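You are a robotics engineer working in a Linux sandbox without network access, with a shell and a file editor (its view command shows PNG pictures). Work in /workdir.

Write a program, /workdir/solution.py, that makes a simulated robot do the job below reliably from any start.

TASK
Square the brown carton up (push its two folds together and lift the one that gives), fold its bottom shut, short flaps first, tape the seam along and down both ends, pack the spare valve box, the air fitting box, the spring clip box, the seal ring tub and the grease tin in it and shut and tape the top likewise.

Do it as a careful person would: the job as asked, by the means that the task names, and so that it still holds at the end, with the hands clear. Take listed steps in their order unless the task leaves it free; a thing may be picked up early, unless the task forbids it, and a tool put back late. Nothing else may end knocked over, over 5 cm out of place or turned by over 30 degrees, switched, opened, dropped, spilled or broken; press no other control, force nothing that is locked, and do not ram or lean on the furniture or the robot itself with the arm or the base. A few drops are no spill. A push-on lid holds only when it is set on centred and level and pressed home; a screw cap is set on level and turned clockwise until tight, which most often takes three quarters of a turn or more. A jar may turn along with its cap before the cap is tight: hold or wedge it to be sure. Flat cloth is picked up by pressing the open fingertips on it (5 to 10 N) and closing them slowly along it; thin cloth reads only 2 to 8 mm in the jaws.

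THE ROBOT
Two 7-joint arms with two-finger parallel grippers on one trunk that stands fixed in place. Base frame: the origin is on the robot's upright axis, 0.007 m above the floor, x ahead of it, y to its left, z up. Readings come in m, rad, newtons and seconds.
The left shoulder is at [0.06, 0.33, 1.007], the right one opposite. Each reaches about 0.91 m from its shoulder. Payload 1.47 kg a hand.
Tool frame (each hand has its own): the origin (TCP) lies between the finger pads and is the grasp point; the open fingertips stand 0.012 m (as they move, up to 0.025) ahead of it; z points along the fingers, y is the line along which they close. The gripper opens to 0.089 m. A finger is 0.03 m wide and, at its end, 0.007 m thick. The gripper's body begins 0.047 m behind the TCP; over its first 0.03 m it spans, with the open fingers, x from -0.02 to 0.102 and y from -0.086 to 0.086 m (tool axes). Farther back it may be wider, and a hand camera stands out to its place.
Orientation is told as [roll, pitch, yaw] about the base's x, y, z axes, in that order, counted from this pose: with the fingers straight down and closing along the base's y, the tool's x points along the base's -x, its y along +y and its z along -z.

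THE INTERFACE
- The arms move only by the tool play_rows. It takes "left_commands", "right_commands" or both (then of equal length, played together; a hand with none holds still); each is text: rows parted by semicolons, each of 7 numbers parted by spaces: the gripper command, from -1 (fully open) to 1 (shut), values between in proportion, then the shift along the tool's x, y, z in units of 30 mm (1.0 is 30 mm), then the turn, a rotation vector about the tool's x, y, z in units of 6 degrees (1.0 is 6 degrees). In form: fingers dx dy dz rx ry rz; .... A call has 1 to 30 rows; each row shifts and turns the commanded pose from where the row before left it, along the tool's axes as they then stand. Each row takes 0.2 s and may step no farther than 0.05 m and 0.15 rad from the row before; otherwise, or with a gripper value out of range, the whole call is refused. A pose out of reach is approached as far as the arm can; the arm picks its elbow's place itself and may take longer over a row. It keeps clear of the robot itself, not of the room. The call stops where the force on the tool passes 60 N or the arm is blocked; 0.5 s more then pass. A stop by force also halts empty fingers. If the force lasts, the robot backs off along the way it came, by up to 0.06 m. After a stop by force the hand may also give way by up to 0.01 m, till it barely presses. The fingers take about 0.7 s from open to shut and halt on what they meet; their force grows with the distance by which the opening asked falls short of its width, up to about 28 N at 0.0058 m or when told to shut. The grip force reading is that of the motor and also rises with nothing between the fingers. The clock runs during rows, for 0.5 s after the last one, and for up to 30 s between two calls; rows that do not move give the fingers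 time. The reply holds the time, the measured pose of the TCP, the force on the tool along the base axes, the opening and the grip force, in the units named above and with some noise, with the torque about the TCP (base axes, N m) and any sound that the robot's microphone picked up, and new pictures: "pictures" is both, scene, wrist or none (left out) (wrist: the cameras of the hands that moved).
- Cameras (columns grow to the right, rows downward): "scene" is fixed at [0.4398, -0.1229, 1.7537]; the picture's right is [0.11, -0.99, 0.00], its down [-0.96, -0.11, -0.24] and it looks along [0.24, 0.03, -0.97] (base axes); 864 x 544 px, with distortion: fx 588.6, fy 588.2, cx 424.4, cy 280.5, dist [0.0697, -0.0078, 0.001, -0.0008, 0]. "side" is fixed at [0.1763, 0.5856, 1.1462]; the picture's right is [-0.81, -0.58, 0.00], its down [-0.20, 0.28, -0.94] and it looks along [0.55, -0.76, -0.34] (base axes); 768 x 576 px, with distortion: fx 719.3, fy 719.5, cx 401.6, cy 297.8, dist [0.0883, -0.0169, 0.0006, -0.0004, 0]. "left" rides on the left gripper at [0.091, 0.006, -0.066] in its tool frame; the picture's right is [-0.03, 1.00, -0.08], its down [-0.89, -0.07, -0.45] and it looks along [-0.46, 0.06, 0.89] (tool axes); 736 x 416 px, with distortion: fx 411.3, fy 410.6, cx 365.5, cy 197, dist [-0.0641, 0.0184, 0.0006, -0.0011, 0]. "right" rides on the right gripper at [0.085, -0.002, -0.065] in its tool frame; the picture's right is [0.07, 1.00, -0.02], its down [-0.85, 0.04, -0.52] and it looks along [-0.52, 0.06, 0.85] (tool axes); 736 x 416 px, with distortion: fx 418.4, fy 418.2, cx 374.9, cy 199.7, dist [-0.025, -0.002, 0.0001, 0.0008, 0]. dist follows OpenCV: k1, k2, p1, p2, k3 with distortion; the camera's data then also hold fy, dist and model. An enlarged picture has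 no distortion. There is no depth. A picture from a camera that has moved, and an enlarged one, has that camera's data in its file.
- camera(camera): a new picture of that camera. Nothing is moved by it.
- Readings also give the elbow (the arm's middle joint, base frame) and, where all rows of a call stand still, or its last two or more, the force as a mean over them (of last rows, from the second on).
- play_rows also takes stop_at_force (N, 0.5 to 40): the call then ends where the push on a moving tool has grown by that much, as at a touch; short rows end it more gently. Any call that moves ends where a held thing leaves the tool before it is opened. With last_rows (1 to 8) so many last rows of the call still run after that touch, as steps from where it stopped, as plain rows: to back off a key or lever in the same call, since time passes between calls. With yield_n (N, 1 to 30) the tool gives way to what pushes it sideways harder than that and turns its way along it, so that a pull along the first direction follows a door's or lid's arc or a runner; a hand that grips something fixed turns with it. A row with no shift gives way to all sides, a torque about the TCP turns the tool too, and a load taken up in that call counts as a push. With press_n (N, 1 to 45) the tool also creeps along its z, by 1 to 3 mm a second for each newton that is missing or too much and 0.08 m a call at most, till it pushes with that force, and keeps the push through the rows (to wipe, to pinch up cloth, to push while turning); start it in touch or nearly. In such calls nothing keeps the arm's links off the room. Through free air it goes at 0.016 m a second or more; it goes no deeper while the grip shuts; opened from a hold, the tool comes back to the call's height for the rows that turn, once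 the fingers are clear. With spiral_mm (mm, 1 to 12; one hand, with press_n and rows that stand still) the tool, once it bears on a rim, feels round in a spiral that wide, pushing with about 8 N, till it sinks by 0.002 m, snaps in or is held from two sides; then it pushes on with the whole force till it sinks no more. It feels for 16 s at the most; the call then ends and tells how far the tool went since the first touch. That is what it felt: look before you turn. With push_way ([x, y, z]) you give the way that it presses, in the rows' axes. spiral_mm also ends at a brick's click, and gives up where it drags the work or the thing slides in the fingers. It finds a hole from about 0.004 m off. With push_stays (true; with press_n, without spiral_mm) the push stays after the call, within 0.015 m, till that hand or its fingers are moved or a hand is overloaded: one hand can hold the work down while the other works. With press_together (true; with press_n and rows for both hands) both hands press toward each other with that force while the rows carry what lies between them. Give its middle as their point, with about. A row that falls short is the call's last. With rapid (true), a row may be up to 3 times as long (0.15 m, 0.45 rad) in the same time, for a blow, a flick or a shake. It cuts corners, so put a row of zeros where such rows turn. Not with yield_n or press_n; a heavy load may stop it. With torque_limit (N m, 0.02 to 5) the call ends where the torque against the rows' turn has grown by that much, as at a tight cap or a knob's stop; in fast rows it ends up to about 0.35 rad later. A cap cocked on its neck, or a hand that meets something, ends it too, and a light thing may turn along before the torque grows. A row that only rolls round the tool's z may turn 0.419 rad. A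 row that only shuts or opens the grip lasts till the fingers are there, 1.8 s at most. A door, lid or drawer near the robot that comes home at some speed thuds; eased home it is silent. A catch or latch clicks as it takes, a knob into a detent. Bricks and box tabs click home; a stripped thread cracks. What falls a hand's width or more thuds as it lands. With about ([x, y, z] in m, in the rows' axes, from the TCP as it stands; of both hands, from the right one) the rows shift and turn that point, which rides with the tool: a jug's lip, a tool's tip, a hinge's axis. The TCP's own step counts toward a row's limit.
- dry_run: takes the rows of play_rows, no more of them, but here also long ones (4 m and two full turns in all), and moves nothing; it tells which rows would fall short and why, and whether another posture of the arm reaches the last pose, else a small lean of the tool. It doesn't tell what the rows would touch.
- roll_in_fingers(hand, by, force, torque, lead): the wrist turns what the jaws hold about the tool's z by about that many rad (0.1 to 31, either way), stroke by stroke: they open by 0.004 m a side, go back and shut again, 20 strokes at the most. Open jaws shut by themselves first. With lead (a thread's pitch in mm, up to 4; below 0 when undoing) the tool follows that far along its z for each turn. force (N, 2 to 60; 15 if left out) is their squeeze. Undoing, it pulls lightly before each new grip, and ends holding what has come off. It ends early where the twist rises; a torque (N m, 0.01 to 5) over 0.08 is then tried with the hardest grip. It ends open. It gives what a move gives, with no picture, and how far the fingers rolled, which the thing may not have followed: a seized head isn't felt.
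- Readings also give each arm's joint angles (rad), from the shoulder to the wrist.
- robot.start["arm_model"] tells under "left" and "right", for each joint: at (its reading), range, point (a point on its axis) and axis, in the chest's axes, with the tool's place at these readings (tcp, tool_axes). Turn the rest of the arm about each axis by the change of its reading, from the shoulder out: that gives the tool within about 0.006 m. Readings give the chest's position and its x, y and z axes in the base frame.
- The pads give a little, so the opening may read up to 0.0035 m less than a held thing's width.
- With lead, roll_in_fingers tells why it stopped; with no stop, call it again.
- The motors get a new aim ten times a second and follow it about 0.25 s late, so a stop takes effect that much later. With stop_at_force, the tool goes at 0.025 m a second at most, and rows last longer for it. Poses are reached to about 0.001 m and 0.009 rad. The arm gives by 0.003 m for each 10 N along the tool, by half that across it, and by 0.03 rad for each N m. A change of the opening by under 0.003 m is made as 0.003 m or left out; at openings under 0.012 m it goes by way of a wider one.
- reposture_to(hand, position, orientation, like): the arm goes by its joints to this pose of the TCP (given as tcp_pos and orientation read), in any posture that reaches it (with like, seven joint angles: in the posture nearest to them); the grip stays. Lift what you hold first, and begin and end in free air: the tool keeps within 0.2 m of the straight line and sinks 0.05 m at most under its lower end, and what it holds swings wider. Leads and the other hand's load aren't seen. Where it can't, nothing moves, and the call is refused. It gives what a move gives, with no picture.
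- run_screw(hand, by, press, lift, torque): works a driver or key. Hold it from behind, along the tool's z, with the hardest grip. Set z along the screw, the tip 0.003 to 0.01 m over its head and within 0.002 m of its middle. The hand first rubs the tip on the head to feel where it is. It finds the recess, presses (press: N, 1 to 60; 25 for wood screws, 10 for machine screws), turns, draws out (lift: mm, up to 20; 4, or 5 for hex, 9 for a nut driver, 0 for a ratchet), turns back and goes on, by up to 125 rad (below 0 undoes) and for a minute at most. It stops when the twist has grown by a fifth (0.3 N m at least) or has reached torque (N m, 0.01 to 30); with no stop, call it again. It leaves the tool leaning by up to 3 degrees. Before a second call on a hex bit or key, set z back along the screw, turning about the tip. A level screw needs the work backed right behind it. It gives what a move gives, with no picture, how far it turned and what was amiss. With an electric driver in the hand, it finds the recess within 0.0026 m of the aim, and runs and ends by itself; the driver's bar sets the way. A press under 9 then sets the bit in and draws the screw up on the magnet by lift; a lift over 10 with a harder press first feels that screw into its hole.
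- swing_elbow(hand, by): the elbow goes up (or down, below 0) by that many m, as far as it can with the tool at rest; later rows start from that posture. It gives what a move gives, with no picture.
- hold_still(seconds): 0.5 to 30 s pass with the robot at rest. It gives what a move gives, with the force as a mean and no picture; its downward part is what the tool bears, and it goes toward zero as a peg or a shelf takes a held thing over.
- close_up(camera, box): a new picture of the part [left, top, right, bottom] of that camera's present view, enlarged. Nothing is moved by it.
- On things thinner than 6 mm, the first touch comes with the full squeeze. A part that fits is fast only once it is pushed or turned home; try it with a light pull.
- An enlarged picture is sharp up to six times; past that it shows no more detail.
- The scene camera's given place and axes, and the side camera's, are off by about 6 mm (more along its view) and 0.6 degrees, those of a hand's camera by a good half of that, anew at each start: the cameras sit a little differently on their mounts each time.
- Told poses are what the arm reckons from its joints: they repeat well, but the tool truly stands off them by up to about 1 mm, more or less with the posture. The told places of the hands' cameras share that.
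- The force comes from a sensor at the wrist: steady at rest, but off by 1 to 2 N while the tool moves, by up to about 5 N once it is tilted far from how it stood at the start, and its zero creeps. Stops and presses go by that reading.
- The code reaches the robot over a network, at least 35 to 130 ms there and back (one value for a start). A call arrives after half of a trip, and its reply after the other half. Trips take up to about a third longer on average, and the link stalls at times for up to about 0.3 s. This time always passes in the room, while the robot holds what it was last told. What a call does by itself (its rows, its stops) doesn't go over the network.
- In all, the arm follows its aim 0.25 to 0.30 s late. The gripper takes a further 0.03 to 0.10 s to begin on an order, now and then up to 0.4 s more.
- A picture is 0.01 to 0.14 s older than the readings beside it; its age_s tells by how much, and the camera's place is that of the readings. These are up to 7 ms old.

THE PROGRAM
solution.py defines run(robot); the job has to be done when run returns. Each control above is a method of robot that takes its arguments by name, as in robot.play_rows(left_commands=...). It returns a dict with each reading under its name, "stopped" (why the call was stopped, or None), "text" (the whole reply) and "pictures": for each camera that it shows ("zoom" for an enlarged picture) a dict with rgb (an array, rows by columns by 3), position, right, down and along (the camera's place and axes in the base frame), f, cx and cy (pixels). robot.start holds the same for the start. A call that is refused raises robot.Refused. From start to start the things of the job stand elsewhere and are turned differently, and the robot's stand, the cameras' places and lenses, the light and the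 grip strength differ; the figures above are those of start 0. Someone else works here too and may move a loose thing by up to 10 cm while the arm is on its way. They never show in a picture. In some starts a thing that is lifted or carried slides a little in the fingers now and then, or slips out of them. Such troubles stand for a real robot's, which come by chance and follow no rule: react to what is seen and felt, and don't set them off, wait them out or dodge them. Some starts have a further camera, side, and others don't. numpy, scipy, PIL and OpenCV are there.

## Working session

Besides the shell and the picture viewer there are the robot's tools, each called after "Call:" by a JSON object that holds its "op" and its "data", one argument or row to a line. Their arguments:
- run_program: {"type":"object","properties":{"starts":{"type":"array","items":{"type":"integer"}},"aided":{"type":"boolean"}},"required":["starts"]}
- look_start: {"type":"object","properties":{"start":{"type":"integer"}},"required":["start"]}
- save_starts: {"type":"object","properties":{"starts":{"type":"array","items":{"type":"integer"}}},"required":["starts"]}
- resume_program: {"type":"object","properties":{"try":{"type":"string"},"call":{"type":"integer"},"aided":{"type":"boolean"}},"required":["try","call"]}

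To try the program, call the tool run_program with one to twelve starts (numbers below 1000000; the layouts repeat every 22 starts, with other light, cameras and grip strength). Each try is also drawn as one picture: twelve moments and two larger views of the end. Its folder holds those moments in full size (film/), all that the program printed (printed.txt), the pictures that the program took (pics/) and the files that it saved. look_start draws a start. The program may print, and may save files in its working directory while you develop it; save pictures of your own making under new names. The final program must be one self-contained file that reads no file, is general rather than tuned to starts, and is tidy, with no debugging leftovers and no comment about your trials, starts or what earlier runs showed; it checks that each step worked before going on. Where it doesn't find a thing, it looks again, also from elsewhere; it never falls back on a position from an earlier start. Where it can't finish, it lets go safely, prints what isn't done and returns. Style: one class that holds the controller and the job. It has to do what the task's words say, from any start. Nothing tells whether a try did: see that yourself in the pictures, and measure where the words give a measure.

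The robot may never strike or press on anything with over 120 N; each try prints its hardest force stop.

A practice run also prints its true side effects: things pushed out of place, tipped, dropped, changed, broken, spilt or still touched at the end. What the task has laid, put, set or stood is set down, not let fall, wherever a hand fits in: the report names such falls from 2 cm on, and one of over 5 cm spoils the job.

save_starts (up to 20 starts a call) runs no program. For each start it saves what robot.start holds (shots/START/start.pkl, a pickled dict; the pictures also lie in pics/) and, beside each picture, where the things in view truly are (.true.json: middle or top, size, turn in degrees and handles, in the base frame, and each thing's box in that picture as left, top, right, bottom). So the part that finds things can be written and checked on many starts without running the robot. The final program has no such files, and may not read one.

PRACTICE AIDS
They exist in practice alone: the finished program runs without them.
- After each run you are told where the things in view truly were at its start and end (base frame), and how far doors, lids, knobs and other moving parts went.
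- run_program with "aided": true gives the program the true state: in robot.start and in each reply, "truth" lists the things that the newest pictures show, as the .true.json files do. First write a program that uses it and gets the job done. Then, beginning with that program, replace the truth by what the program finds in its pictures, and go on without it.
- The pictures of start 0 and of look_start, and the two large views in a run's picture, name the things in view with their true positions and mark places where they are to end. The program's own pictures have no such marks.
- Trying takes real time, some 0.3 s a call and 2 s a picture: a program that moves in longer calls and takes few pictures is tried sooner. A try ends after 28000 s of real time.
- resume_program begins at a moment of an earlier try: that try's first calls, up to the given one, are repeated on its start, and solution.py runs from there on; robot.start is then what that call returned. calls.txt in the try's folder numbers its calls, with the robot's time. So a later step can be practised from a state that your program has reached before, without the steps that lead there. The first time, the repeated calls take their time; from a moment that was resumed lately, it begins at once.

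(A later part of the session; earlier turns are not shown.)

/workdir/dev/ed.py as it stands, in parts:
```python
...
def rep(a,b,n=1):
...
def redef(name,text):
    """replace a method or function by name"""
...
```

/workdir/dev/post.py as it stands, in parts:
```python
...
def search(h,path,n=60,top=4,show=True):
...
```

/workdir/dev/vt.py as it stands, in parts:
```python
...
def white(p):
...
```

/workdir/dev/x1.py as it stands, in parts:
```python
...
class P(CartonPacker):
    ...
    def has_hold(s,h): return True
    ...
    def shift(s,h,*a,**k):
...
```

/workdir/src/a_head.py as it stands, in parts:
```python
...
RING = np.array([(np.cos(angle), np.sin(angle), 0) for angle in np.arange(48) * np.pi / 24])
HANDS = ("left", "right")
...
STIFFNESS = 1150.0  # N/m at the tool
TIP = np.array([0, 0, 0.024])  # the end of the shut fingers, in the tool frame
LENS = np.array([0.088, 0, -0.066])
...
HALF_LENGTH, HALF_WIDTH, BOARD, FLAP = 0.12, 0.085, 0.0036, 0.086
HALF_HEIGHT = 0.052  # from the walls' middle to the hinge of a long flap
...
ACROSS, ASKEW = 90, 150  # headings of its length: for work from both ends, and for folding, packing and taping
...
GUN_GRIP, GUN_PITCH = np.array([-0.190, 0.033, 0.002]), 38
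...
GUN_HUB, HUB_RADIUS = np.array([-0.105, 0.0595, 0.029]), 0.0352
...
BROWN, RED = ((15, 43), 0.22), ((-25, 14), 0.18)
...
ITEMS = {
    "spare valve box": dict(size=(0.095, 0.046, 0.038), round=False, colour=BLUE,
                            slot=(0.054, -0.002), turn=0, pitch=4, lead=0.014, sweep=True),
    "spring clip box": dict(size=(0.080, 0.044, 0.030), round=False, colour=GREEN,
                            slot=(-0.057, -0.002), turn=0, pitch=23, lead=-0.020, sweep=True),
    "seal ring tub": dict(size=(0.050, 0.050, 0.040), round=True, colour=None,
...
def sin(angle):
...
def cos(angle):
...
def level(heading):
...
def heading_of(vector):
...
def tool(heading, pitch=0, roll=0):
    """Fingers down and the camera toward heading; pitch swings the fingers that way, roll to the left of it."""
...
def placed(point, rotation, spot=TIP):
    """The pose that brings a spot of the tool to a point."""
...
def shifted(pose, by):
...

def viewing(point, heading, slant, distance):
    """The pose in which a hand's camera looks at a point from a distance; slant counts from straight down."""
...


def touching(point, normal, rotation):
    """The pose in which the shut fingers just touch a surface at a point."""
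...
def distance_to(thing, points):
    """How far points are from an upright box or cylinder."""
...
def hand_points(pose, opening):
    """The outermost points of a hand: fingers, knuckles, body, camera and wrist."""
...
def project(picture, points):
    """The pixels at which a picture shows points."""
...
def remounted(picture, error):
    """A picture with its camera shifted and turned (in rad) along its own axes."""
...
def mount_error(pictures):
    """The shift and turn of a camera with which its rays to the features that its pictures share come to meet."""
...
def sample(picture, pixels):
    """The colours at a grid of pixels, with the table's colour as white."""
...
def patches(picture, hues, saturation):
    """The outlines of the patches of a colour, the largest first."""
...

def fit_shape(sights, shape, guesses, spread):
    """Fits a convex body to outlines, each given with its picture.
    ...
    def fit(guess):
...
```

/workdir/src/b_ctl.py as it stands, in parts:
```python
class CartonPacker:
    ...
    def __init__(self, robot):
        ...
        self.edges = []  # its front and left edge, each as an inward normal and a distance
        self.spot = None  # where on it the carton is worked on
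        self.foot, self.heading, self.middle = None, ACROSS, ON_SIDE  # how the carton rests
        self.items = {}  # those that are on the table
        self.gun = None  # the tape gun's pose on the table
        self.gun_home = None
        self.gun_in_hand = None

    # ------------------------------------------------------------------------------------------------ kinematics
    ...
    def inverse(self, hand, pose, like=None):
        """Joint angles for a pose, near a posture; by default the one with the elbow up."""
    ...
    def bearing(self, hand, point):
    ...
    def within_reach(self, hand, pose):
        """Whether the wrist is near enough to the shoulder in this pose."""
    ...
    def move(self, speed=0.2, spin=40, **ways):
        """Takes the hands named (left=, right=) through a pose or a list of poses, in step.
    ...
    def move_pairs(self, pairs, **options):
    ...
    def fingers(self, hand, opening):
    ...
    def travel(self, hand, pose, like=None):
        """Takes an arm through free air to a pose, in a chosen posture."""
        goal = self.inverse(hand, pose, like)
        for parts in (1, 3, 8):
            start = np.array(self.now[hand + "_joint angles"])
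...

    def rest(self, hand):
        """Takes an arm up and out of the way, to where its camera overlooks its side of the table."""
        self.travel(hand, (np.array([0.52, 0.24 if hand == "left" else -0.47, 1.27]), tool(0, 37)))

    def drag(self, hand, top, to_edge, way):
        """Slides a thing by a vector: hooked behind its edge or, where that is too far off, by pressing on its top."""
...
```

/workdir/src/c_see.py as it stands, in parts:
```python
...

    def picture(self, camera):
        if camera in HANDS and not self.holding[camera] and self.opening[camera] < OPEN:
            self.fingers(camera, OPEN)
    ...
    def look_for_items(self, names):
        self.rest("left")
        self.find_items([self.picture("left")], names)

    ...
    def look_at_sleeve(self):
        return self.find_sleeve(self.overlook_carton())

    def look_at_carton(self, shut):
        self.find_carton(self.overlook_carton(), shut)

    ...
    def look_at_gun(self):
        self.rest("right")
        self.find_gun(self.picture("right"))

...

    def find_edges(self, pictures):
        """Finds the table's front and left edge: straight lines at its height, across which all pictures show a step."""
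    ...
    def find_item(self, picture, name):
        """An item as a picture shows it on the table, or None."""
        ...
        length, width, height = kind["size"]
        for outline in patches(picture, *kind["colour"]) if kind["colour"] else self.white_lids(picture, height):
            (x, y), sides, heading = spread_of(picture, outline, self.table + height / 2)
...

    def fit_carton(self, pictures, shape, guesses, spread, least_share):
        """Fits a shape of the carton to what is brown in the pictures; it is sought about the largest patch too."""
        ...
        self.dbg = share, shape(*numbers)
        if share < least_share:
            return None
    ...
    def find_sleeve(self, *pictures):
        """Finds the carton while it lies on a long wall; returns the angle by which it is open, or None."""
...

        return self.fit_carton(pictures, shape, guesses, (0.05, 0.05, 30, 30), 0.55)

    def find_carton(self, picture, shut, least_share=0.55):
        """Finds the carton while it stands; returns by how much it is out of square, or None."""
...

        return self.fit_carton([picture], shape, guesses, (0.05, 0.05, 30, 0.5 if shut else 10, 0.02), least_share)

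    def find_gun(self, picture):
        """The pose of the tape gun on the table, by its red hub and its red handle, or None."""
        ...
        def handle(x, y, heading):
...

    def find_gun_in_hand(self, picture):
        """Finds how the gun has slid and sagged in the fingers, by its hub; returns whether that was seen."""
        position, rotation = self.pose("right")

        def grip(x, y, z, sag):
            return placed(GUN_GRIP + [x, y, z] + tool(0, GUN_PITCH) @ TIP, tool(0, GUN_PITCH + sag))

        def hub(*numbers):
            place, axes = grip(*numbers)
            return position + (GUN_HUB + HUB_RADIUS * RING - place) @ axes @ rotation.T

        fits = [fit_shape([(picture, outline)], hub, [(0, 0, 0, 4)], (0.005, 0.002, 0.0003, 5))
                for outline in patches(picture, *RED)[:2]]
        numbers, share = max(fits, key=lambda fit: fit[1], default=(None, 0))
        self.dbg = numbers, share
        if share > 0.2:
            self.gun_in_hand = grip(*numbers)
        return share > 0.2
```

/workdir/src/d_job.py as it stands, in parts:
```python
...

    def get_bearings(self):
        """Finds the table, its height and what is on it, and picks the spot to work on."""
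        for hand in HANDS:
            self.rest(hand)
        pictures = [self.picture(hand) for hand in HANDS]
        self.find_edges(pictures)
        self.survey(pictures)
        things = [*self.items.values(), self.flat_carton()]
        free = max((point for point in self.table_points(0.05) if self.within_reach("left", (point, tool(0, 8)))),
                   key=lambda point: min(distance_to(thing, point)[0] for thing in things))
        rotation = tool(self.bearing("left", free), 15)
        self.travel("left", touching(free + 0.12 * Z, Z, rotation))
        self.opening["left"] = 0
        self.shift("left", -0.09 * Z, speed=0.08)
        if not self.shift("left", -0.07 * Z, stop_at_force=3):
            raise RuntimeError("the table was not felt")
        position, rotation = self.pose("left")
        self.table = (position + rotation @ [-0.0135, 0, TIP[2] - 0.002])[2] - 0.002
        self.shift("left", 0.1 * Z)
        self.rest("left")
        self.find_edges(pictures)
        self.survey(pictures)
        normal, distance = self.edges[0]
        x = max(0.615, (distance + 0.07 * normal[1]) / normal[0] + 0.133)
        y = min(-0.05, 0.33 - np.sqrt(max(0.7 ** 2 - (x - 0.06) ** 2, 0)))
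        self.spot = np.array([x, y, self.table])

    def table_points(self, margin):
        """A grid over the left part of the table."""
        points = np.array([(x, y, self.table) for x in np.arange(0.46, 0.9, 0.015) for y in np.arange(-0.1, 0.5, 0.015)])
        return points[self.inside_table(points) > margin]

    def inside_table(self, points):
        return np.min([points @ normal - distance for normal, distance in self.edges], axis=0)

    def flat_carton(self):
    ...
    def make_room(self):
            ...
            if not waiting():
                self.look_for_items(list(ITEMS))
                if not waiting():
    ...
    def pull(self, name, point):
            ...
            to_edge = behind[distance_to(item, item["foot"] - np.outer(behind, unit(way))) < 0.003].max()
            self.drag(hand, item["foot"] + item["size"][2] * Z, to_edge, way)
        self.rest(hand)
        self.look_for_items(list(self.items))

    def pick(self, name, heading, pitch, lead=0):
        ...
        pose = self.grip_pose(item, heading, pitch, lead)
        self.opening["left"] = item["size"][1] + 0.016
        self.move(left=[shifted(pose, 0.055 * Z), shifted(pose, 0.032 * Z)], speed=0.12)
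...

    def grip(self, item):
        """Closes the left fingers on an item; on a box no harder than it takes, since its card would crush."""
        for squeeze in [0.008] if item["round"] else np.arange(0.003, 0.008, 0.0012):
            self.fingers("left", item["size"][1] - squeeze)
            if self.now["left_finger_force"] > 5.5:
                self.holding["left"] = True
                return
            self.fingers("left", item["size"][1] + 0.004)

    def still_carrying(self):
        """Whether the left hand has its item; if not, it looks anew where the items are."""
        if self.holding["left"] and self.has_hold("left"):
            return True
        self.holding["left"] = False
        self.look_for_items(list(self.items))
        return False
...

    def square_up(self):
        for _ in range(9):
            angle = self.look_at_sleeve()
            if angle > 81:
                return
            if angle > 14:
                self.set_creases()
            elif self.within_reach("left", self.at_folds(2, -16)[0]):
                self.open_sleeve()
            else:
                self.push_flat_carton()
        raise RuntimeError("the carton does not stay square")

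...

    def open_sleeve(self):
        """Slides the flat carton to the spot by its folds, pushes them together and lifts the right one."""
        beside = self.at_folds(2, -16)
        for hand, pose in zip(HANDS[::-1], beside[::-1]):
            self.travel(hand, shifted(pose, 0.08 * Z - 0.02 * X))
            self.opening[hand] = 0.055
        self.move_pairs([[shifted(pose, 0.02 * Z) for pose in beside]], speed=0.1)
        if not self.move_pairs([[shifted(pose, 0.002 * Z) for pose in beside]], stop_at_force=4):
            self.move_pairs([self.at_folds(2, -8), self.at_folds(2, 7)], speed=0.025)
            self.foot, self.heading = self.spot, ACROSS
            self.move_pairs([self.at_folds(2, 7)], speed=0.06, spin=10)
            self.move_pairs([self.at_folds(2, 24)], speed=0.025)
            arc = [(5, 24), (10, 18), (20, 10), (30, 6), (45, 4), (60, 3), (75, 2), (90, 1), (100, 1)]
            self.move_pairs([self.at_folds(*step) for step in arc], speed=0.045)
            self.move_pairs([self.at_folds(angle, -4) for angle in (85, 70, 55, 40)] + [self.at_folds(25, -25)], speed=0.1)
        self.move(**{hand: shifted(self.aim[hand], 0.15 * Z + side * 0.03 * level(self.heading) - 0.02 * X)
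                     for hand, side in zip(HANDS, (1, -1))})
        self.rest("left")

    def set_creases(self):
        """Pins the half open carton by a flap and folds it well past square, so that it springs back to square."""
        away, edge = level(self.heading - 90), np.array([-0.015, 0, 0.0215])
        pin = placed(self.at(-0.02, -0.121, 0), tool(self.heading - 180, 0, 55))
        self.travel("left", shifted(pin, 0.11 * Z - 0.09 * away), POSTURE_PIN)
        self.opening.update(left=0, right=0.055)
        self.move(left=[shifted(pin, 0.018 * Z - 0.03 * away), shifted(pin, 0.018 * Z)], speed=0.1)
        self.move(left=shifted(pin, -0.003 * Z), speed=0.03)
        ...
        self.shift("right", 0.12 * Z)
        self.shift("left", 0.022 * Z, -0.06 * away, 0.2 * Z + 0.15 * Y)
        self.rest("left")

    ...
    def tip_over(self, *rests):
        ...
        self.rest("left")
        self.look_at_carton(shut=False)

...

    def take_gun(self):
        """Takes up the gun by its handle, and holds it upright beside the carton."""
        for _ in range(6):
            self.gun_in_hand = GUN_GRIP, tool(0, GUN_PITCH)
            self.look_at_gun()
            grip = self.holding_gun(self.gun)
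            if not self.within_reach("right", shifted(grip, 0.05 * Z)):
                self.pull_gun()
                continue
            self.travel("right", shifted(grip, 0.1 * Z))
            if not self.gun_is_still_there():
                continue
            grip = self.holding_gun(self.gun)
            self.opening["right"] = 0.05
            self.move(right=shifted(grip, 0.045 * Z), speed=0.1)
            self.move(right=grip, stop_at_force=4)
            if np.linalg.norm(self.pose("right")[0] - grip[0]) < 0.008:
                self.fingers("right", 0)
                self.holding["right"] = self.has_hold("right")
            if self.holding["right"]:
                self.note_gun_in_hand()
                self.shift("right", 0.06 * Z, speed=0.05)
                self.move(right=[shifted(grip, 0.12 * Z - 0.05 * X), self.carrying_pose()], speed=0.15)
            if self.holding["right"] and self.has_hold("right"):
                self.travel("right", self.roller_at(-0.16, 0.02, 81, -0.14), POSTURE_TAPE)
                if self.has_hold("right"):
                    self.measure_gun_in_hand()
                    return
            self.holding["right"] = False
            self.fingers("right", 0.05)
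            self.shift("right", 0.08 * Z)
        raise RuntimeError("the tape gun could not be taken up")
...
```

```bash
cd /workdir && python3 - <<'E'
import sys,re; sys.path.insert(0,'dev')
from ed import *
s=open('src/c_see.py').read()
def body(name):
    m=re.search(r'^    def %s\(.*?(?=\n\n    def |\Z)'%name,s,re.M|re.S); return m.group(0).rstrip('\n')+'\n'
out='''
    # --------------------------------------------------------------------------------- finding things in pictures

'''+'\n'.join(body(n) for n in ('find_edges','find_item','white_lids','fit_carton','find_sleeve','find_carton','find_gun'))+'''
    def find_gun_in_hand(self, picture):
        """How far the gun seems to have slid and sagged in the fingers, by its hub, or None."""
        position, rotation = self.pose("right")

        def hub(*slip):
            place, axes = grip_on_gun(*slip)
            return position + (GUN_HUB + HUB_RADIUS * RING - place) @ axes @ rotation.T

        fits = [fit_shape([(picture, outline)], hub, [(0, 0, 0, 4)], (0.005, 0.002, 0.0003, 5))
                for outline in patches(picture, *RED)[:2]]
        slip, share = max(fits, key=lambda fit: fit[1], default=(None, 0))
        return slip if share > 0.2 else None

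    def shows_tape(self, picture, places):
        """Whether a picture shows a band unlike the card to both sides at all these places, each along and down."""
        top, fine = self.middle + HALF_HEIGHT + BOARD / 2, np.arange(-0.004, 0.005, 0.001)
        contrasts = []
        for along, down in places:
            points = np.array([[self.at(along, across + by, top - down) for by in fine] for across in (-0.036, -0.012, 0.012, 0.036)])
            bands = np.log(sample(picture, project(picture, points)).mean(axis=1) + 0.02)
            contrasts.append(np.linalg.norm([-0.5, 0.5, 0.5, -0.5] @ bands))
        self.dbg = contrasts
        return min(contrasts) > 0.05

    # --------------------------------------------------------------------------------------------------- looking

'''+body('picture')+'''
    def pictures_from(self, hand, *poses):
        """Pictures from one pose after another, for as long as they are asked for; the scene camera's comes last."""
        for pose in poses:
            self.travel(hand, pose)
            yield self.picture(hand)
        self.rest(hand)
        yield self.picture("scene")

    def calibrate(self, hand):
        """Finds how far a hand's camera is off its given place, by views from several sides, which it returns."""
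        point = np.array([0.64, 0.12 if hand == "left" else -0.42, self.table])
        views = ((45, 25, 0.5), (60, 0, 0.42), (0, -20, 0.36), (0, 0, 0.3), (0, 28, 0.34), (-60, 0, 0.42), (-45, 25, 0.5))
        poses = [viewing(point, *view) for view in views] + [resting(hand)]
        pictures = list(itertools.islice(self.pictures_from(hand, *poses), len(poses)))
        self.mounts[hand] = mount_error(pictures)
        return [remounted(picture, self.mounts[hand]) for picture in pictures]

    def look_for_items(self):
        """Finds the items that are not yet packed."""
        missing = [name for name in ITEMS if name not in self.packed]
        views = ((0.78, 0.1, 0, 18), (0.58, 0.12, 0, 0), (0.7, 0.02, -50, 10), (0.68, 0.25, 50, 0))
        poses = [viewing(np.array([x, y, self.table]), heading, slant, 0.5) for x, y, heading, slant in views]
        for picture in self.pictures_from("left", resting("left"), *poses):
            found = {name: item for name in missing if (item := self.find_item(picture, name))}
            self.items.update(found)
            missing = [name for name in missing if name not in found]
            if not missing:
                return
        raise RuntimeError("not found: " + ", ".join(missing))

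    def look_closely(self, hand, name, pose):
        """Measures an item from just short of a pose; returns whether it is still where it was."""
        self.travel(hand, shifted(pose, 0.03 * Z - 0.075 * pose[1][:, 2]))
        item = self.find_item(self.picture(hand), name)
        if item and np.linalg.norm(item["foot"] - self.items[name]["foot"]) < 0.015:
            self.items[name] = item
            return True
        self.rest(hand)
        self.look_for_items()
        return False

    def overlook_carton(self):
        """Pictures of the work spot from above, the first from straight above."""
        yield from self.pictures_from("right", (self.spot + [-0.05, -0.04, 0.52], tool(0, 33)),
                                      viewing(self.spot + 0.1 * Z, 50, 20, 0.5), resting("right"))
        raise RuntimeError("the carton was not found as it should be")

    def look_at_sleeve(self):
        """Finds the lying carton and returns how far it is open, which shows best from the left."""
        self.rest("left")
        for picture in self.overlook_carton():
            angle = self.find_sleeve(picture, self.picture("left"))
            if angle is not None:
                return angle

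    def look_at_carton(self, shut):
        self.rest("left")
        for picture in self.overlook_carton():
            if self.find_carton(picture, shut) is not None:
                return picture

    def look_at_seam(self):
        """Finds the shut carton past the left hand, which holds it."""
        top = self.at(-0.02, 0, self.middle + HALF_HEIGHT)
        pictures = self.pictures_from("right", viewing(top, 55, 28, 0.4), viewing(top, 35, 32, 0.44))
        if all(self.find_carton(picture, shut=True) is None for picture in pictures):
            raise RuntimeError("the carton was not found shut")

    def look_for_gun(self):
        views = ((0.8, -0.58, 0, 20), (0.68, -0.65, -40, 5), (0.75, -0.3, 35, 22))
        poses = [viewing(np.array([x, y, self.table]), heading, slant, 0.5) for x, y, heading, slant in views]
        for picture in self.pictures_from("right", resting("right"), *poses):
            self.gun = self.find_gun(picture)
            if self.gun:
                return
        raise RuntimeError("the tape gun was not found")

    def look_closely_at_gun(self):
        """Measures the gun from above its handle; returns whether it is still where it was."""
        self.travel("right", shifted(self.holding_gun(self.gun), 0.1 * Z))
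        before, self.gun = self.gun, self.find_gun(self.picture("right"))
        return self.gun and np.linalg.norm(self.gun[0] - before[0]) < 0.025

    def tape_is_laid(self):
        """Whether tape is seen all along the seam and down both ends."""
        if not self.shows_tape(self.look_at_carton(shut=True), [(along, 0) for along in np.linspace(-0.11, 0.11, 12)]):
            return False
        for hand, end, across, heading in (("left", 1, 0.11, -65), ("right", -1, -0.15, 62)):
            self.travel(hand, placed(self.at(0.265 * end + 0.015, across, self.middle + 0.25), tool(heading, 68), LENS))
            picture = self.picture(hand)
            self.rest(hand)
            if not self.shows_tape(picture, [(end * (HALF_LENGTH + BOARD), down) for down in (0.016, 0.032, 0.052)]):
                return False
        return True
'''
open('src/c_see.py','w').write(out)
rep('''def viewing(point''','''def resting(hand):
    """The pose in which an arm is up and out of the way, and its camera overlooks its side of the table."""
    return np.array([0.52, 0.24 if hand == "left" else -0.47, 1.27]), tool(0, 37)


def grip_on_gun(x=0, y=0, z=0, sag=0):
    """The hand's pose in the gun's frame, after the gun has slid, and has sagged about the fingertips."""
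    return placed(GUN_GRIP + [x, y, z] + tool(0, GUN_PITCH) @ TIP, tool(0, GUN_PITCH + sag))


def viewing(point''')
redef('rest','''
    def rest(self, hand):
        self.travel(hand, resting(hand))
''')
rep('''        goal = self.inverse(hand, pose, like)
''','''        if all(np.allclose(new, old, atol=0.01) for new, old in zip(pose, self.aim[hand])):
            return
        goal = self.inverse(hand, pose, like)
''')
rep('''        self.spot = None  # where''','''        self.spot = np.array([0.63, -0.15, self.table])  # where''')
rep('''        self.items = {}  # those that are on the table
''','''        self.items = {}  # those that are on the table
        self.packed = []
''')
rep("def find_carton(self, picture, shut, least_share=0.55)","def find_carton(self, picture, shut)")
rep("0.02), least_share)","0.02))"); rep("(0.05, 0.05, 30, 30), 0.55)","(0.05, 0.05, 30, 30))"); rep("spread, least_share):","spread):"); rep("share < least_share","share < 0.5")
redef('get_bearings','''
    def get_bearings(self):
        """Finds the table and what is on it, and picks the spot to work on."""
        for hand in HANDS:
            self.rest(hand)
        self.calibrate("right")
        pictures = self.calibrate("left")
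        self.find_edges(pictures)
        self.look_at_sleeve()
        self.rest("right")
        self.look_for_items()
        self.feel_table()
        self.find_edges(pictures)
        self.look_for_items()
        self.look_for_gun()
        self.gun_home = self.gun
        normal, distance = self.edges[0]
        x = max(0.615, (distance + 0.07 * normal[1]) / normal[0] + 0.133)
        y = min(-0.05, 0.33 - np.sqrt(max(0.7 ** 2 - (x - 0.06) ** 2, 0)))
        self.spot = np.array([x, y, self.table])

    def feel_table(self):
        """Finds the table's height by touching it where it is bare."""
        things = [*self.items.values(), self.flat_carton()]
        free = max((point for point in self.table_points(0.05) if self.within_reach("left", (point, tool(0, 8)))),
                   key=lambda point: min(distance_to(thing, point)[0] for thing in things))
        self.travel("left", touching(free + 0.12 * Z, Z, tool(self.bearing("left", free), 15)))
        self.opening["left"] = 0
        self.shift("left", -0.09 * Z, speed=0.08)
        if not self.shift("left", -0.07 * Z, stop_at_force=3):
            raise RuntimeError("the table was not felt")
        position, rotation = self.pose("left")
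        self.table = (position + rotation @ [-0.0135, 0, TIP[2] - 0.002])[2] - 0.0025
        self.shift("left", 0.1 * Z)
''')
rep("self.look_for_items(list(ITEMS))","self.look_for_items()"); rep("self.look_for_items(list(self.items))","self.look_for_items()",3)
rep('''            self.drag(hand, item["foot"] + item["size"][2] * Z, to_edge, way)
        self.rest(hand)
        self.look_for_items()''','''            self.drag(hand, item["foot"] + item["size"][2] * Z, to_edge, way)
            self.rest(hand)
            self.look_for_items()''')
rep('self.opening["left"] = item["size"][1] + 0.016','self.opening["left"] = max(item["size"][1:]) + 0.016')
redef('grip','''
    def grip(self, item):
        """Closes the left fingers on an item; on a box no harder than it takes, since its card would crush.

        A box may lie on either of its long faces, so its larger width is tried first.
        """
        widths = [item["size"][1]] if item["round"] else sorted(item["size"][1:], reverse=True)
        for width, squeeze in itertools.product(widths, [0.01] if item["round"] else (0.0026, 0.0038, 0.005, 0.0062)):
            self.fingers("left", width - squeeze)
            if self.now["left_finger_force"] > 5.5:
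                self.holding["left"] = True
                item["size"][1:] = self.now["left_opening"] + 0.001, item["size"][1:].sum() - width
                return
            self.fingers("left", width + 0.004)
''')
redef('square_up','''
    def square_up(self):
        for _ in range(9):
            angle = self.look_at_sleeve()
            if angle > 81:
                return
            if angle > 14:
                self.set_creases()
            else:
                self.open_sleeve()
        raise RuntimeError("the carton does not stay square")
''')
redef('at_folds','''
    def at_folds(self, angle, force, across=0):
        """The poses in which the hands push on the sleeve's two folds with a force, while it is open by an angle."""
        edge, give, climb = np.array([-0.015, 0, 0.0215]), force / STIFFNESS, np.interp(angle, [55, 90], [0, 0.06])
        left = self.at(HALF_LENGTH + 0.002 - give - climb * cos(angle), across, 0.001 + climb * sin(angle))
        right = self.at(give - HALF_LENGTH - 0.003 - 2 * HALF_WIDTH * cos(angle), across,
                        2 * HALF_WIDTH * sin(angle) - 0.005 - angle / 15000)
        return (placed(left, tool(self.heading, -np.clip(angle - 60, 0, 35)), edge),
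                placed(right, tool(self.heading - 180, -np.clip(angle - 45, 0, 20)), edge))
''')
redef('push_flat_carton','''
    def plan_clasp(self):
        """How far off their middle the hands reach the flat carton's folds and keep clear of the gun, or None."""
        origin, axes = self.gun
        parts = [dict(foot=origin + axes @ [x, y, 0], heading=heading_of(axes[:, 0]), size=(*size, 0.04), round=size[0] == size[1])
                 for x, y, *size in ((*GUN_HUB[:2], 0.11, 0.11), (-0.15, 0.033, 0.3, 0.022), (-0.08, 0.025, 0.19, 0.075))]
        choices = []
        for across in (0, -0.04, 0.04, -0.07, 0.07, -0.1, 0.1):
            poses = self.at_folds(2, -16, across)
            if all(map(self.within_reach, HANDS, poses)):
                room = min(distance_to(part, hand_points(poses[1], opening)).min() for part in parts for opening in (0.02, 0.055))
                choices.append((min(room, 0.008) - 0.001 * abs(across), across))
        return max(choices)[1] if choices else None
''')
redef('open_sleeve','''
    def open_sleeve(self):
        """Slides the flat carton to the spot; if it has the folds by their middle, it pushes them and lifts the right one."""
        across = self.plan_clasp()
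        if across is None:
            self.drag("right", self.at(-HALF_WIDTH, 0, 0.01), HALF_LENGTH + HALF_WIDTH + 0.005, 0.07 * level(self.heading))
            return
        beside = self.at_folds(2, -16, across)
        for hand, pose in zip(HANDS[::-1], beside[::-1]):
            self.travel(hand, shifted(pose, 0.09 * Z - 0.02 * X))
            self.opening[hand] = 0.055
        self.move_pairs([[shifted(pose, height * Z) for pose in beside] for height in (0.065, 0.02)], speed=0.1)
        if not self.move_pairs([[shifted(pose, 0.002 * Z) for pose in beside]], stop_at_force=4):
            self.move_pairs([self.at_folds(2, force, across) for force in (-8, 7)], speed=0.025)
            self.foot, self.heading = self.spot, ACROSS
            self.move_pairs([self.at_folds(2, 7, across)], speed=0.06, spin=10)
            if across:
                self.move_pairs([self.at_folds(2, -10, across)], speed=0.05)
            else:
                self.move_pairs([self.at_folds(2, 24)], speed=0.025)
                arc = [(5, 24), (10, 18), (20, 10), (30, 6), (45, 4), (60, 3), (75, 2), (90, 1), (100, 1)]
                self.move_pairs([self.at_folds(*step) for step in arc], speed=0.045)
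                self.move_pairs([self.at_folds(angle, -4) for angle in (85, 70, 55, 40)] + [self.at_folds(25, -25)], speed=0.1)
        self.move(**{hand: shifted(self.aim[hand], 0.15 * Z + side * 0.03 * level(self.heading) - 0.02 * X)
                     for hand, side in zip(HANDS, (1, -1))})
''')
rep('''0.2 * Z + 0.15 * Y)
        self.rest("left")''','''0.2 * Z + 0.15 * Y)''')
rep('''        self.rest("left")
        self.look_at_carton(''','''        self.look_at_carton(''',4)
redef('take_gun','''
    def take_gun(self):
        """Takes up the gun by its handle."""
        self.gun_in_hand = grip_on_gun()
        for _ in range(6):
            self.look_for_gun()
            if not self.within_reach("right", shifted(self.holding_gun(self.gun), 0.05 * Z)):
                self.pull_gun()
            elif self.look_closely_at_gun():
                grip = self.holding_gun(self.gun)
                self.opening["right"] = 0.05
                self.move(right=shifted(grip, 0.045 * Z), speed=0.1)
                self.move(right=grip, stop_at_force=4)
                if np.linalg.norm(self.pose("right")[0] - grip[0]) < 0.005:
                    self.fingers("right", 0)
                    self.gun_as_gripped = self.find_gun_in_hand(self.picture("right", open_hand=False))
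                    if self.has_hold("right") and self.gun_as_gripped is not None:
                        self.holding["right"] = True
                        self.shift("right", 0.06 * Z, speed=0.05)
                        self.move(right=[shifted(grip, 0.12 * Z - 0.05 * X), self.carrying_pose()])
                        return
                self.fingers("right", 0.05)
                self.shift("right", 0.08 * Z)
        raise RuntimeError("the tape gun could not be taken up")

    def measure_gun_in_hand(self):
        slip = self.find_gun_in_hand(self.picture("right", open_hand=False))
        if slip is None:
            raise RuntimeError("the tape gun sits askew in the fingers")
        self.gun_in_hand = grip_on_gun(*(slip - self.gun_as_gripped))
''')
rep('''    def picture(self, camera):
        if camera in HANDS and not self.holding[camera] and''','''    def picture(self, camera, open_hand=True):
        """A picture with its camera's place corrected, and with a copy that is balanced to show the table white."""
        if camera in HANDS and open_hand and''')
rep('''        self.gun_in_hand = None
''','''        self.gun_in_hand = grip_on_gun()
        self.gun_as_gripped = None  # the slip that the camera tells while there is none
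''')
E
grep -h "left the tool" runs/*/trace.txt | sed 's/ q\[[^]]*\]//g' | cut -c1-220 | head -20
```

```text
299 576 pick:582<pack_item:979<pack:968 l p[667 226 861] F[0.3 -0.1 -0.6] o37 stopped in row 3 (left hand): the held thing left the tool; the commanded pose is now the measured one
181 375 call:1127<take_gun:871 r p[614 -531 943] F[0.5 0.1 -0.9] o0 stopped in row 5 (right hand): the held thing left the tool; the commanded pose is now the measured one
14 30 call:1127<take_gun:870 r p[692 -547 845] F[-0.5 0.3 -0.1] o0 stopped in row 7 (right hand): the held thing left the tool; the commanded pose is now the measured one
92 192 call:1127<put_gun_back:904 r p[689 -548 817] F[-0.3 0.4 -0.4] o0 stopped in row 11 (right hand): the held thing left the tool; the commanded pose is now the measured one
28 39 exp:1153 l p[771 42 799] F[0.2 0.2 0.1] o45.9/0 stopped in row 1 (left hand): the held thing left the tool; the commanded pose is now the measured one
94 144 open_sleeve:700<square_up:658 l p[616 40 782] F[-0.7 1.2 0.9] o55.3/0 r p[615 -395 840] F[0.1 -3.4 0.0] o55.3/1 stopped in row 8 (left hand): the held thing left the tool; the commanded pose is now the measured on
59 98 pick:602<put_aside:572<<genexpr>:547 l p[642 -42 869] F[0.1 -0.1 -0.3] o40.8/0 stopped in row 3 (left hand): the held thing left the tool; the commanded pose is now the measured one
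249 497 put_in:1057<pack_item:1035<pack:1024 l p[686 381 997] F[0.1 -0.3 0.1] o42.0/0 stopped in row 5 (left hand): the held thing left the tool; the commanded pose is now the measured one
28 44 park:631<put_aside:573<<genexpr>:547 l p[630 220 867] F[0.0 -0.5 0.5] o40.3/0 stopped in row 6 (left hand): the held thing left the tool; the commanded pose is now the measured one
254 503 put_in:1060<pack_item:1035<pack:1024 l p[568 34 1039] F[-0.3 -0.2 0.5] o40.3/0 heard: thud | stopped in row 5 (left hand): the held thing left the tool; the commanded pose is now the measured one
```

```bash
cd /workdir && wc -l src/*.py && cat src/a_head.py
```

```text
  306 src/a_head.py
  206 src/b_ctl.py
  269 src/c_see.py
  692 src/d_job.py
 1473 total
"""Squares up a carton, shuts and tapes its bottom, packs five items, and shuts and tapes its top.

Lengths are in metres and angles in degrees. A pose is a pair: position and rotation matrix. A heading is a
level direction, counted from the base's x axis.
"""
import itertools

import cv2
import numpy as np
from scipy.optimize import least_squares
from scipy.spatial import KDTree
from scipy.spatial.transform import Rotation

X, Y, Z = np.eye(3)
DOWN = np.diag([-1.0, 1.0, -1.0])
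RING = np.array([(np.cos(angle), np.sin(angle), 0) for angle in np.arange(48) * np.pi / 24])
HANDS = ("left", "right")

# The robot.
OPEN = 0.0888
STIFFNESS = 1150.0  # N/m at the tool
TIP = np.array([0, 0, 0.024])  # the end of the shut fingers, in the tool frame
LENS = np.array([0.088, 0, -0.066])
PITCHES = (10, 25, 40)  # at which the left hand can take an item from the table
POSTURE_PIN = [0.19, 0.87, 1.08, 1.91, -1.95, 1.31, 0.54]
POSTURE_TAPE = [-0.73, 0.6, 0.9, 1.3, 0.46, 1.1, 1.87]
POSTURE_TIP = {"left": [0.45, 0.46, -0.33, 2.03, 2.11, 1.19, -2.25],
               "right": [0.16, 0.8, -0.72, 1.69, 1.83, 1.86, -2.08]}

# The carton: half its inside length and width, its board and flaps, and the height of its walls' middle
# over the table in each of the three ways in which it rests.
HALF_LENGTH, HALF_WIDTH, BOARD, FLAP = 0.12, 0.085, 0.0036, 0.086
HALF_HEIGHT = 0.052  # from the walls' middle to the hinge of a long flap
SHORT_DROP = 0.0045  # how much lower the short flaps are hinged
ON_SIDE, ON_FLAPS, ON_BOTTOM = 0.0886, 0.1355, 0.0538
ACROSS, ASKEW = 90, 150  # headings of its length: for work from both ends, and for folding, packing and taping

# The tape gun's frame: the origin is the roller's middle, x points from the handle toward the roller, and z is
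# up while the gun lies on its side.
GUN_HALF_WIDTH = 0.029
GUN_GRIP, GUN_PITCH = np.array([-0.190, 0.033, 0.002]), 38
GUN_MIDDLE = np.array([-0.1415, 0.0505, 0])
GUN_HUB, HUB_RADIUS = np.array([-0.105, 0.0595, 0.029]), 0.0352
GUN_HANDLE, HANDLE_SIZE = np.array([-0.229, 0.033, 0]), (0.132, 0.02, 0.028)
ROLLER = 0.0115

# Colours: a range of hues and the least saturation, in a picture that is balanced to show the table white.
BROWN, RED = ((15, 43), 0.22), ((-25, 14), 0.18)
YELLOW, GREEN, BLUE = ((38, 70), 0.15), ((100, 190), 0.11), ((200, 245), 0.25)

# The items in the order of packing. size: usual length, width and height. slot: where it is set down, along and
# across the carton. turn, pitch: how the hand stands there. lead: how far ahead of its middle it is gripped.
# sweep: whether it is then pushed over to the wall, where the open hand does not fit.
ITEMS = {
    "spare valve box": dict(size=(0.095, 0.046, 0.038), round=False, colour=BLUE,
                            slot=(0.054, -0.002), turn=0, pitch=4, lead=0.014, sweep=True),
    "spring clip box": dict(size=(0.080, 0.044, 0.030), round=False, colour=GREEN,
                            slot=(-0.057, -0.002), turn=0, pitch=23, lead=-0.020, sweep=True),
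    "seal ring tub": dict(size=(0.050, 0.050, 0.040), round=True, colour=None,
                          slot=(0.011, 0.007), turn=47, pitch=19, lead=0, sweep=False),
    "air fitting box": dict(size=(0.075, 0.050, 0.034), round=False, colour=YELLOW,
                            slot=(-0.064, 0.032), turn=34, pitch=30, lead=-0.012, sweep=False),
    "grease tin": dict(size=(0.052, 0.052, 0.032), round=True, colour=RED,
                       slot=(0.074, 0.015), turn=-33, pitch=-14, lead=0, sweep=False),
}


def unit(vector):
    return np.asarray(vector, float) / np.linalg.norm(vector)


def sin(angle):
    return np.sin(np.radians(angle))


def cos(angle):
    return np.cos(np.radians(angle))


def wrap(angle):
    return (angle + 180) % 360 - 180


def level(heading):
    return np.array([cos(heading), sin(heading), 0])


def heading_of(vector):
    return np.degrees(np.arctan2(vector[1], vector[0]))


def turn(axis, angle):
    return Rotation.from_rotvec(unit(axis) * np.radians(angle)).as_matrix()


def tool(heading, pitch=0, roll=0):
    """Fingers down and the camera toward heading; pitch swings the fingers that way, roll to the left of it."""
    return turn(Z, heading) @ turn(X, roll) @ turn(Y, -pitch) @ np.diag([1.0, -1.0, -1.0])


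def placed(point, rotation, spot=TIP):
    """The pose that brings a spot of the tool to a point."""
    return point - rotation @ spot, rotation


def shifted(pose, by):
    return pose[0] + by, pose[1]


def resting(hand):
    """The pose in which an arm is up and out of the way, and its camera overlooks its side of the table."""
    return np.array([0.52, 0.24 if hand == "left" else -0.47, 1.27]), tool(0, 37)


def grip_on_gun(x=0, y=0, z=0, sag=0):
    """The hand's pose in the gun's frame, after the gun has slid, and has sagged about the fingertips."""
    return placed(GUN_GRIP + [x, y, z] + tool(0, GUN_PITCH) @ TIP, tool(0, GUN_PITCH + sag))


def viewing(point, heading, slant, distance):
    """The pose in which a hand's camera looks at a point from a distance; slant counts from straight down."""
    return placed(point + distance * (cos(slant) * Z - sin(slant) * level(heading)), tool(heading, slant + 31), LENS)


def touching(point, normal, rotation):
    """The pose in which the shut fingers just touch a surface at a point."""
    way = -rotation.T @ normal
    corner = np.append(np.clip(4 * way[:2], -1, 1) * [0.010, 0.002], TIP[2] - 0.005)
    return placed(point, rotation, corner + 0.005 * way)


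def distance_to(thing, points):
    """How far points are from an upright box or cylinder."""
    local = (np.atleast_2d(points) - thing["foot"]) @ turn(Z, thing["heading"])
    half = np.array(thing["size"][:2]) / 2
    if thing["round"]:
        aside = np.linalg.norm(local[:, :2], axis=1) - half[0]
    else:
        beyond = np.abs(local[:, :2]) - half
        aside = np.linalg.norm(np.maximum(beyond, 0), axis=1) + np.minimum(beyond.max(axis=1), 0)
    return np.maximum(aside, local[:, 2] - thing["size"][2])


def outline_of(thing):
    """Points round the foot of an upright box or cylinder."""
    points = RING if thing["round"] else RING / np.abs(RING).max(axis=1, keepdims=True)
    return thing["foot"] + (points * thing["size"] / 2) @ turn(Z, thing["heading"]).T


def hand_points(pose, opening):
    """The outermost points of a hand: fingers, knuckles, body, camera and wrist."""
    spots = []
    for side in (1, -1):
        for x in (-0.0155, 0, 0.0155):
            spots += [(x, side * (opening / 2 + 0.0065), 0.022), (x, side * (opening / 2 + 0.0125), 0.008),
                      (x, side * opening / 2, 0.022)]
        spots += [(0, side * (0.054 + 0.38 * opening), -0.055), (-0.056, side * 0.017, -0.082),
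                  (0.11, side * 0.021, -0.07), (0, side * 0.05, -0.16), (side * 0.05, 0, -0.16)]
    return pose[0] + np.array(spots) @ pose[1].T


def project(picture, points):
    """The pixels at which a picture shows points."""
    axes = np.array([picture["right"], picture["down"], picture["along"]])
    local = (points - np.asarray(picture["position"])) @ axes.T
    x, y = local[..., 0] / local[..., 2], local[..., 1] / local[..., 2]
    k1, k2, p1, p2, k3 = picture.get("dist", np.zeros(5))
    r2 = x * x + y * y
    gain = 1 + r2 * (k1 + r2 * (k2 + r2 * k3))
    u = x * gain + 2 * p1 * x * y + p2 * (r2 + 2 * x * x)
    v = y * gain + p1 * (r2 + 2 * y * y) + 2 * p2 * x * y
    return np.stack([picture["f"] * u + picture["cx"], picture.get("fy", picture["f"]) * v + picture["cy"]], -1)


def rays(picture, pixels):
    """The directions in which a picture's pixels look."""
    lens = np.array([[picture["f"], 0, picture["cx"]], [0, picture.get("fy", picture["f"]), picture["cy"]], [0, 0, 1]])
    pixels = np.asarray(pixels, float).reshape(-1, 1, 2)
    flat = cv2.undistortPoints(pixels, lens, np.asarray(picture.get("dist", np.zeros(5)), float)).reshape(-1, 2)
    return flat @ np.array([picture["right"], picture["down"]]) + picture["along"]


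def on_level(picture, pixels, height):
    """The points at a height that a picture shows at pixels."""
    ways = rays(picture, pixels)
    return picture["position"] + ways * (height - picture["position"][2]) / ways[:, 2:]


def remounted(picture, error):
    """A picture with its camera shifted and turned (in rad) along its own axes."""
    axes = np.array([picture["right"], picture["down"], picture["along"]])
    right, down, along = Rotation.from_rotvec(error[3:]).as_matrix() @ axes
    return dict(picture, position=picture["position"] + error[:3] @ axes, right=right, down=down, along=along)


def mount_error(pictures):
    """The shift and turn of a camera with which its rays to the features that its pictures share come to meet."""
    sift, pairs = cv2.SIFT_create(contrastThreshold=0.015), {}
    features = [sift.detectAndCompute(cv2.cvtColor(picture["rgb"], cv2.COLOR_RGB2GRAY), None) for picture in pictures]
    for a, b in itertools.combinations(range(len(pictures)), 2):
        pixels = [(features[a][0][best.queryIdx].pt, features[b][0][best.trainIdx].pt)
                  for best, second in cv2.BFMatcher().knnMatch(features[a][1], features[b][1], 2)
                  if best.distance < 0.75 * second.distance]
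        if pixels:
            pairs[a, b] = np.array(pixels) - 0.25  # SIFT tells its places a quarter of a pixel too far on
    spread = np.repeat([0.0035, 0.006], 3)

    def misses(error, slack):
        views, terms = [remounted(picture, error) for picture in pictures], [0.3 * error / spread]
        for (a, b), pixels in pairs.items():
            base = unit(views[a]["position"] - views[b]["position"])
            ways = np.array([rays(views[a], pixels[:, 0]), rays(views[b], pixels[:, 1])])
            normals = np.cross(ways, base)
            gaps = views[a]["f"] * np.sum(normals[0] * ways[1], axis=1) / np.linalg.norm(normals, axis=(0, 2))
            terms.append(gaps / np.hypot(slack, gaps))
        return np.concatenate(terms)

    error = np.zeros(6)
    for slack in (6, 2, 0.7):
        error = least_squares(misses, error, args=(slack,), x_scale=spread).x
    return error


def sample(picture, pixels):
    """The colours at a grid of pixels, with the table's colour as white."""
    return cv2.remap(picture["balanced"], pixels.astype(np.float32), None, cv2.INTER_LINEAR,
                     borderMode=cv2.BORDER_REPLICATE)


def in_view(picture, pixels, margin=3):
    return np.all((pixels > margin) & (pixels < np.array(picture["rgb"].shape[1::-1]) - 1 - margin), axis=-1)


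def coloured(colours, hues, saturation):
    """Which of a grid of colours lie in a range of hues and are saturated enough."""
    hue, strength, value = cv2.split(cv2.cvtColor(colours, cv2.COLOR_RGB2HSV))
    return ((hue - hues[0]) % 360 < hues[1] - hues[0]) & (strength > saturation) & (strength * value > 0.05)


def patches(picture, hues, saturation):
    """The outlines of the patches of a colour, the largest first."""
    mask = cv2.morphologyEx(coloured(picture["balanced"], hues, saturation).astype(np.uint8), cv2.MORPH_CLOSE, None)
    cv2.drawContours(mask, cv2.findContours(mask, cv2.RETR_EXTERNAL, cv2.CHAIN_APPROX_NONE)[0], -1, 1, cv2.FILLED)
    mask = cv2.morphologyEx(mask, cv2.MORPH_OPEN, cv2.getStructuringElement(cv2.MORPH_ELLIPSE, (9, 9)))
    outlines = cv2.findContours(mask, cv2.RETR_EXTERNAL, cv2.CHAIN_APPROX_NONE)[0]
    return [sharpened(picture, outline[:, 0].astype(float), np.ptp)
            for outline in sorted(outlines, key=cv2.contourArea, reverse=True) if in_view(picture, outline).sum() > 45]


def sharpened(picture, outline, measure):
    """An outline, moved to where a measure of colour drops most steeply, and without the picture's border."""
    normals = (np.roll(outline, 3, axis=0) - np.roll(outline, -3, axis=0))[:, ::-1] * [1, -1]
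    normals /= np.linalg.norm(normals, axis=1, keepdims=True) + 1e-9
    lines = outline[:, None] + np.arange(-3, 2.1, 0.2)[:, None] * normals[:, None]
    inner, outer = (measure(sample(picture, lines + by * normals[:, None]), axis=2) for by in (-1, 1))
    return lines[np.arange(len(outline)), np.argmax(inner - outer, axis=1)][in_view(picture, outline)]


def corners_of(thing):
    """Points that span an upright box or cylinder."""
    foot = outline_of(thing) if thing["round"] else outline_of(thing)[6::12]
    return np.vstack([foot, foot + thing["size"][2] * Z])


def spread_of(picture, outline, height):
    """The middle, the length and width, and the heading of the rectangle round an outline at a height."""
    middle, sides, heading = cv2.minAreaRect(on_level(picture, outline, height)[:, :2].astype(np.float32))
    return middle, sorted(sides, reverse=True), heading + 90 * (sides[0] < sides[1])


def silhouette(picture, corners):
    """The polygon as which a picture, once rid of its distortion, shows a convex body."""
    pixels = project({**picture, "dist": np.zeros(5)}, corners)
    return pixels[cv2.convexHull(pixels.astype(np.float32), returnPoints=False)[:, 0]]


def fit_shape(sights, shape, guesses, spread):
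    """Fits a convex body to outlines, each given with its picture.

    shape turns numbers into the body's corners; they are sought about each of the guesses, give or take spread.
    Returns the best numbers, and the share of the body's silhouette that the first outline bears out.
    """
    sights = [(picture, project({**picture, "dist": np.zeros(5)}, picture["position"] + rays(picture, outline)))
              for picture, outline in sights if len(outline)]

    def misses(numbers, guess, slack):
        terms = [0.5 * (numbers - guess) / spread]
        for picture, outline in sights:
            polygon = silhouette(picture, shape(*numbers))
            normals = (np.roll(polygon, -1, axis=0) - polygon)[:, ::-1] * [1, -1]
            normals /= np.linalg.norm(normals, axis=1, keepdims=True)
            gaps = np.max(outline @ normals.T - np.sum(polygon * normals, axis=1), axis=1)
            terms.append(gaps / np.hypot(slack, gaps))
        return np.concatenate(terms)

    def fit(guess):
        numbers = np.array(guess, float)
        for slack in (25, 6, 1.5):
            numbers = least_squares(misses, numbers, args=(guess, slack), x_scale=spread, max_nfev=25).x
        polygon = silhouette(sights[0][0], shape(*numbers))
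        rim = np.vstack([np.linspace(a, b, int(np.linalg.norm(b - a)) + 1)
                         for a, b in zip(polygon, np.roll(polygon, 1, axis=0))])
        gaps = KDTree(sights[0][1]).query(rim)[0]
        return numbers, np.mean(np.exp(-(gaps / (2.5 + len(rim) / 500)) ** 2))

    return max(map(fit, guesses), key=lambda result: result[1]) if sights else (guesses[0], 0)
```

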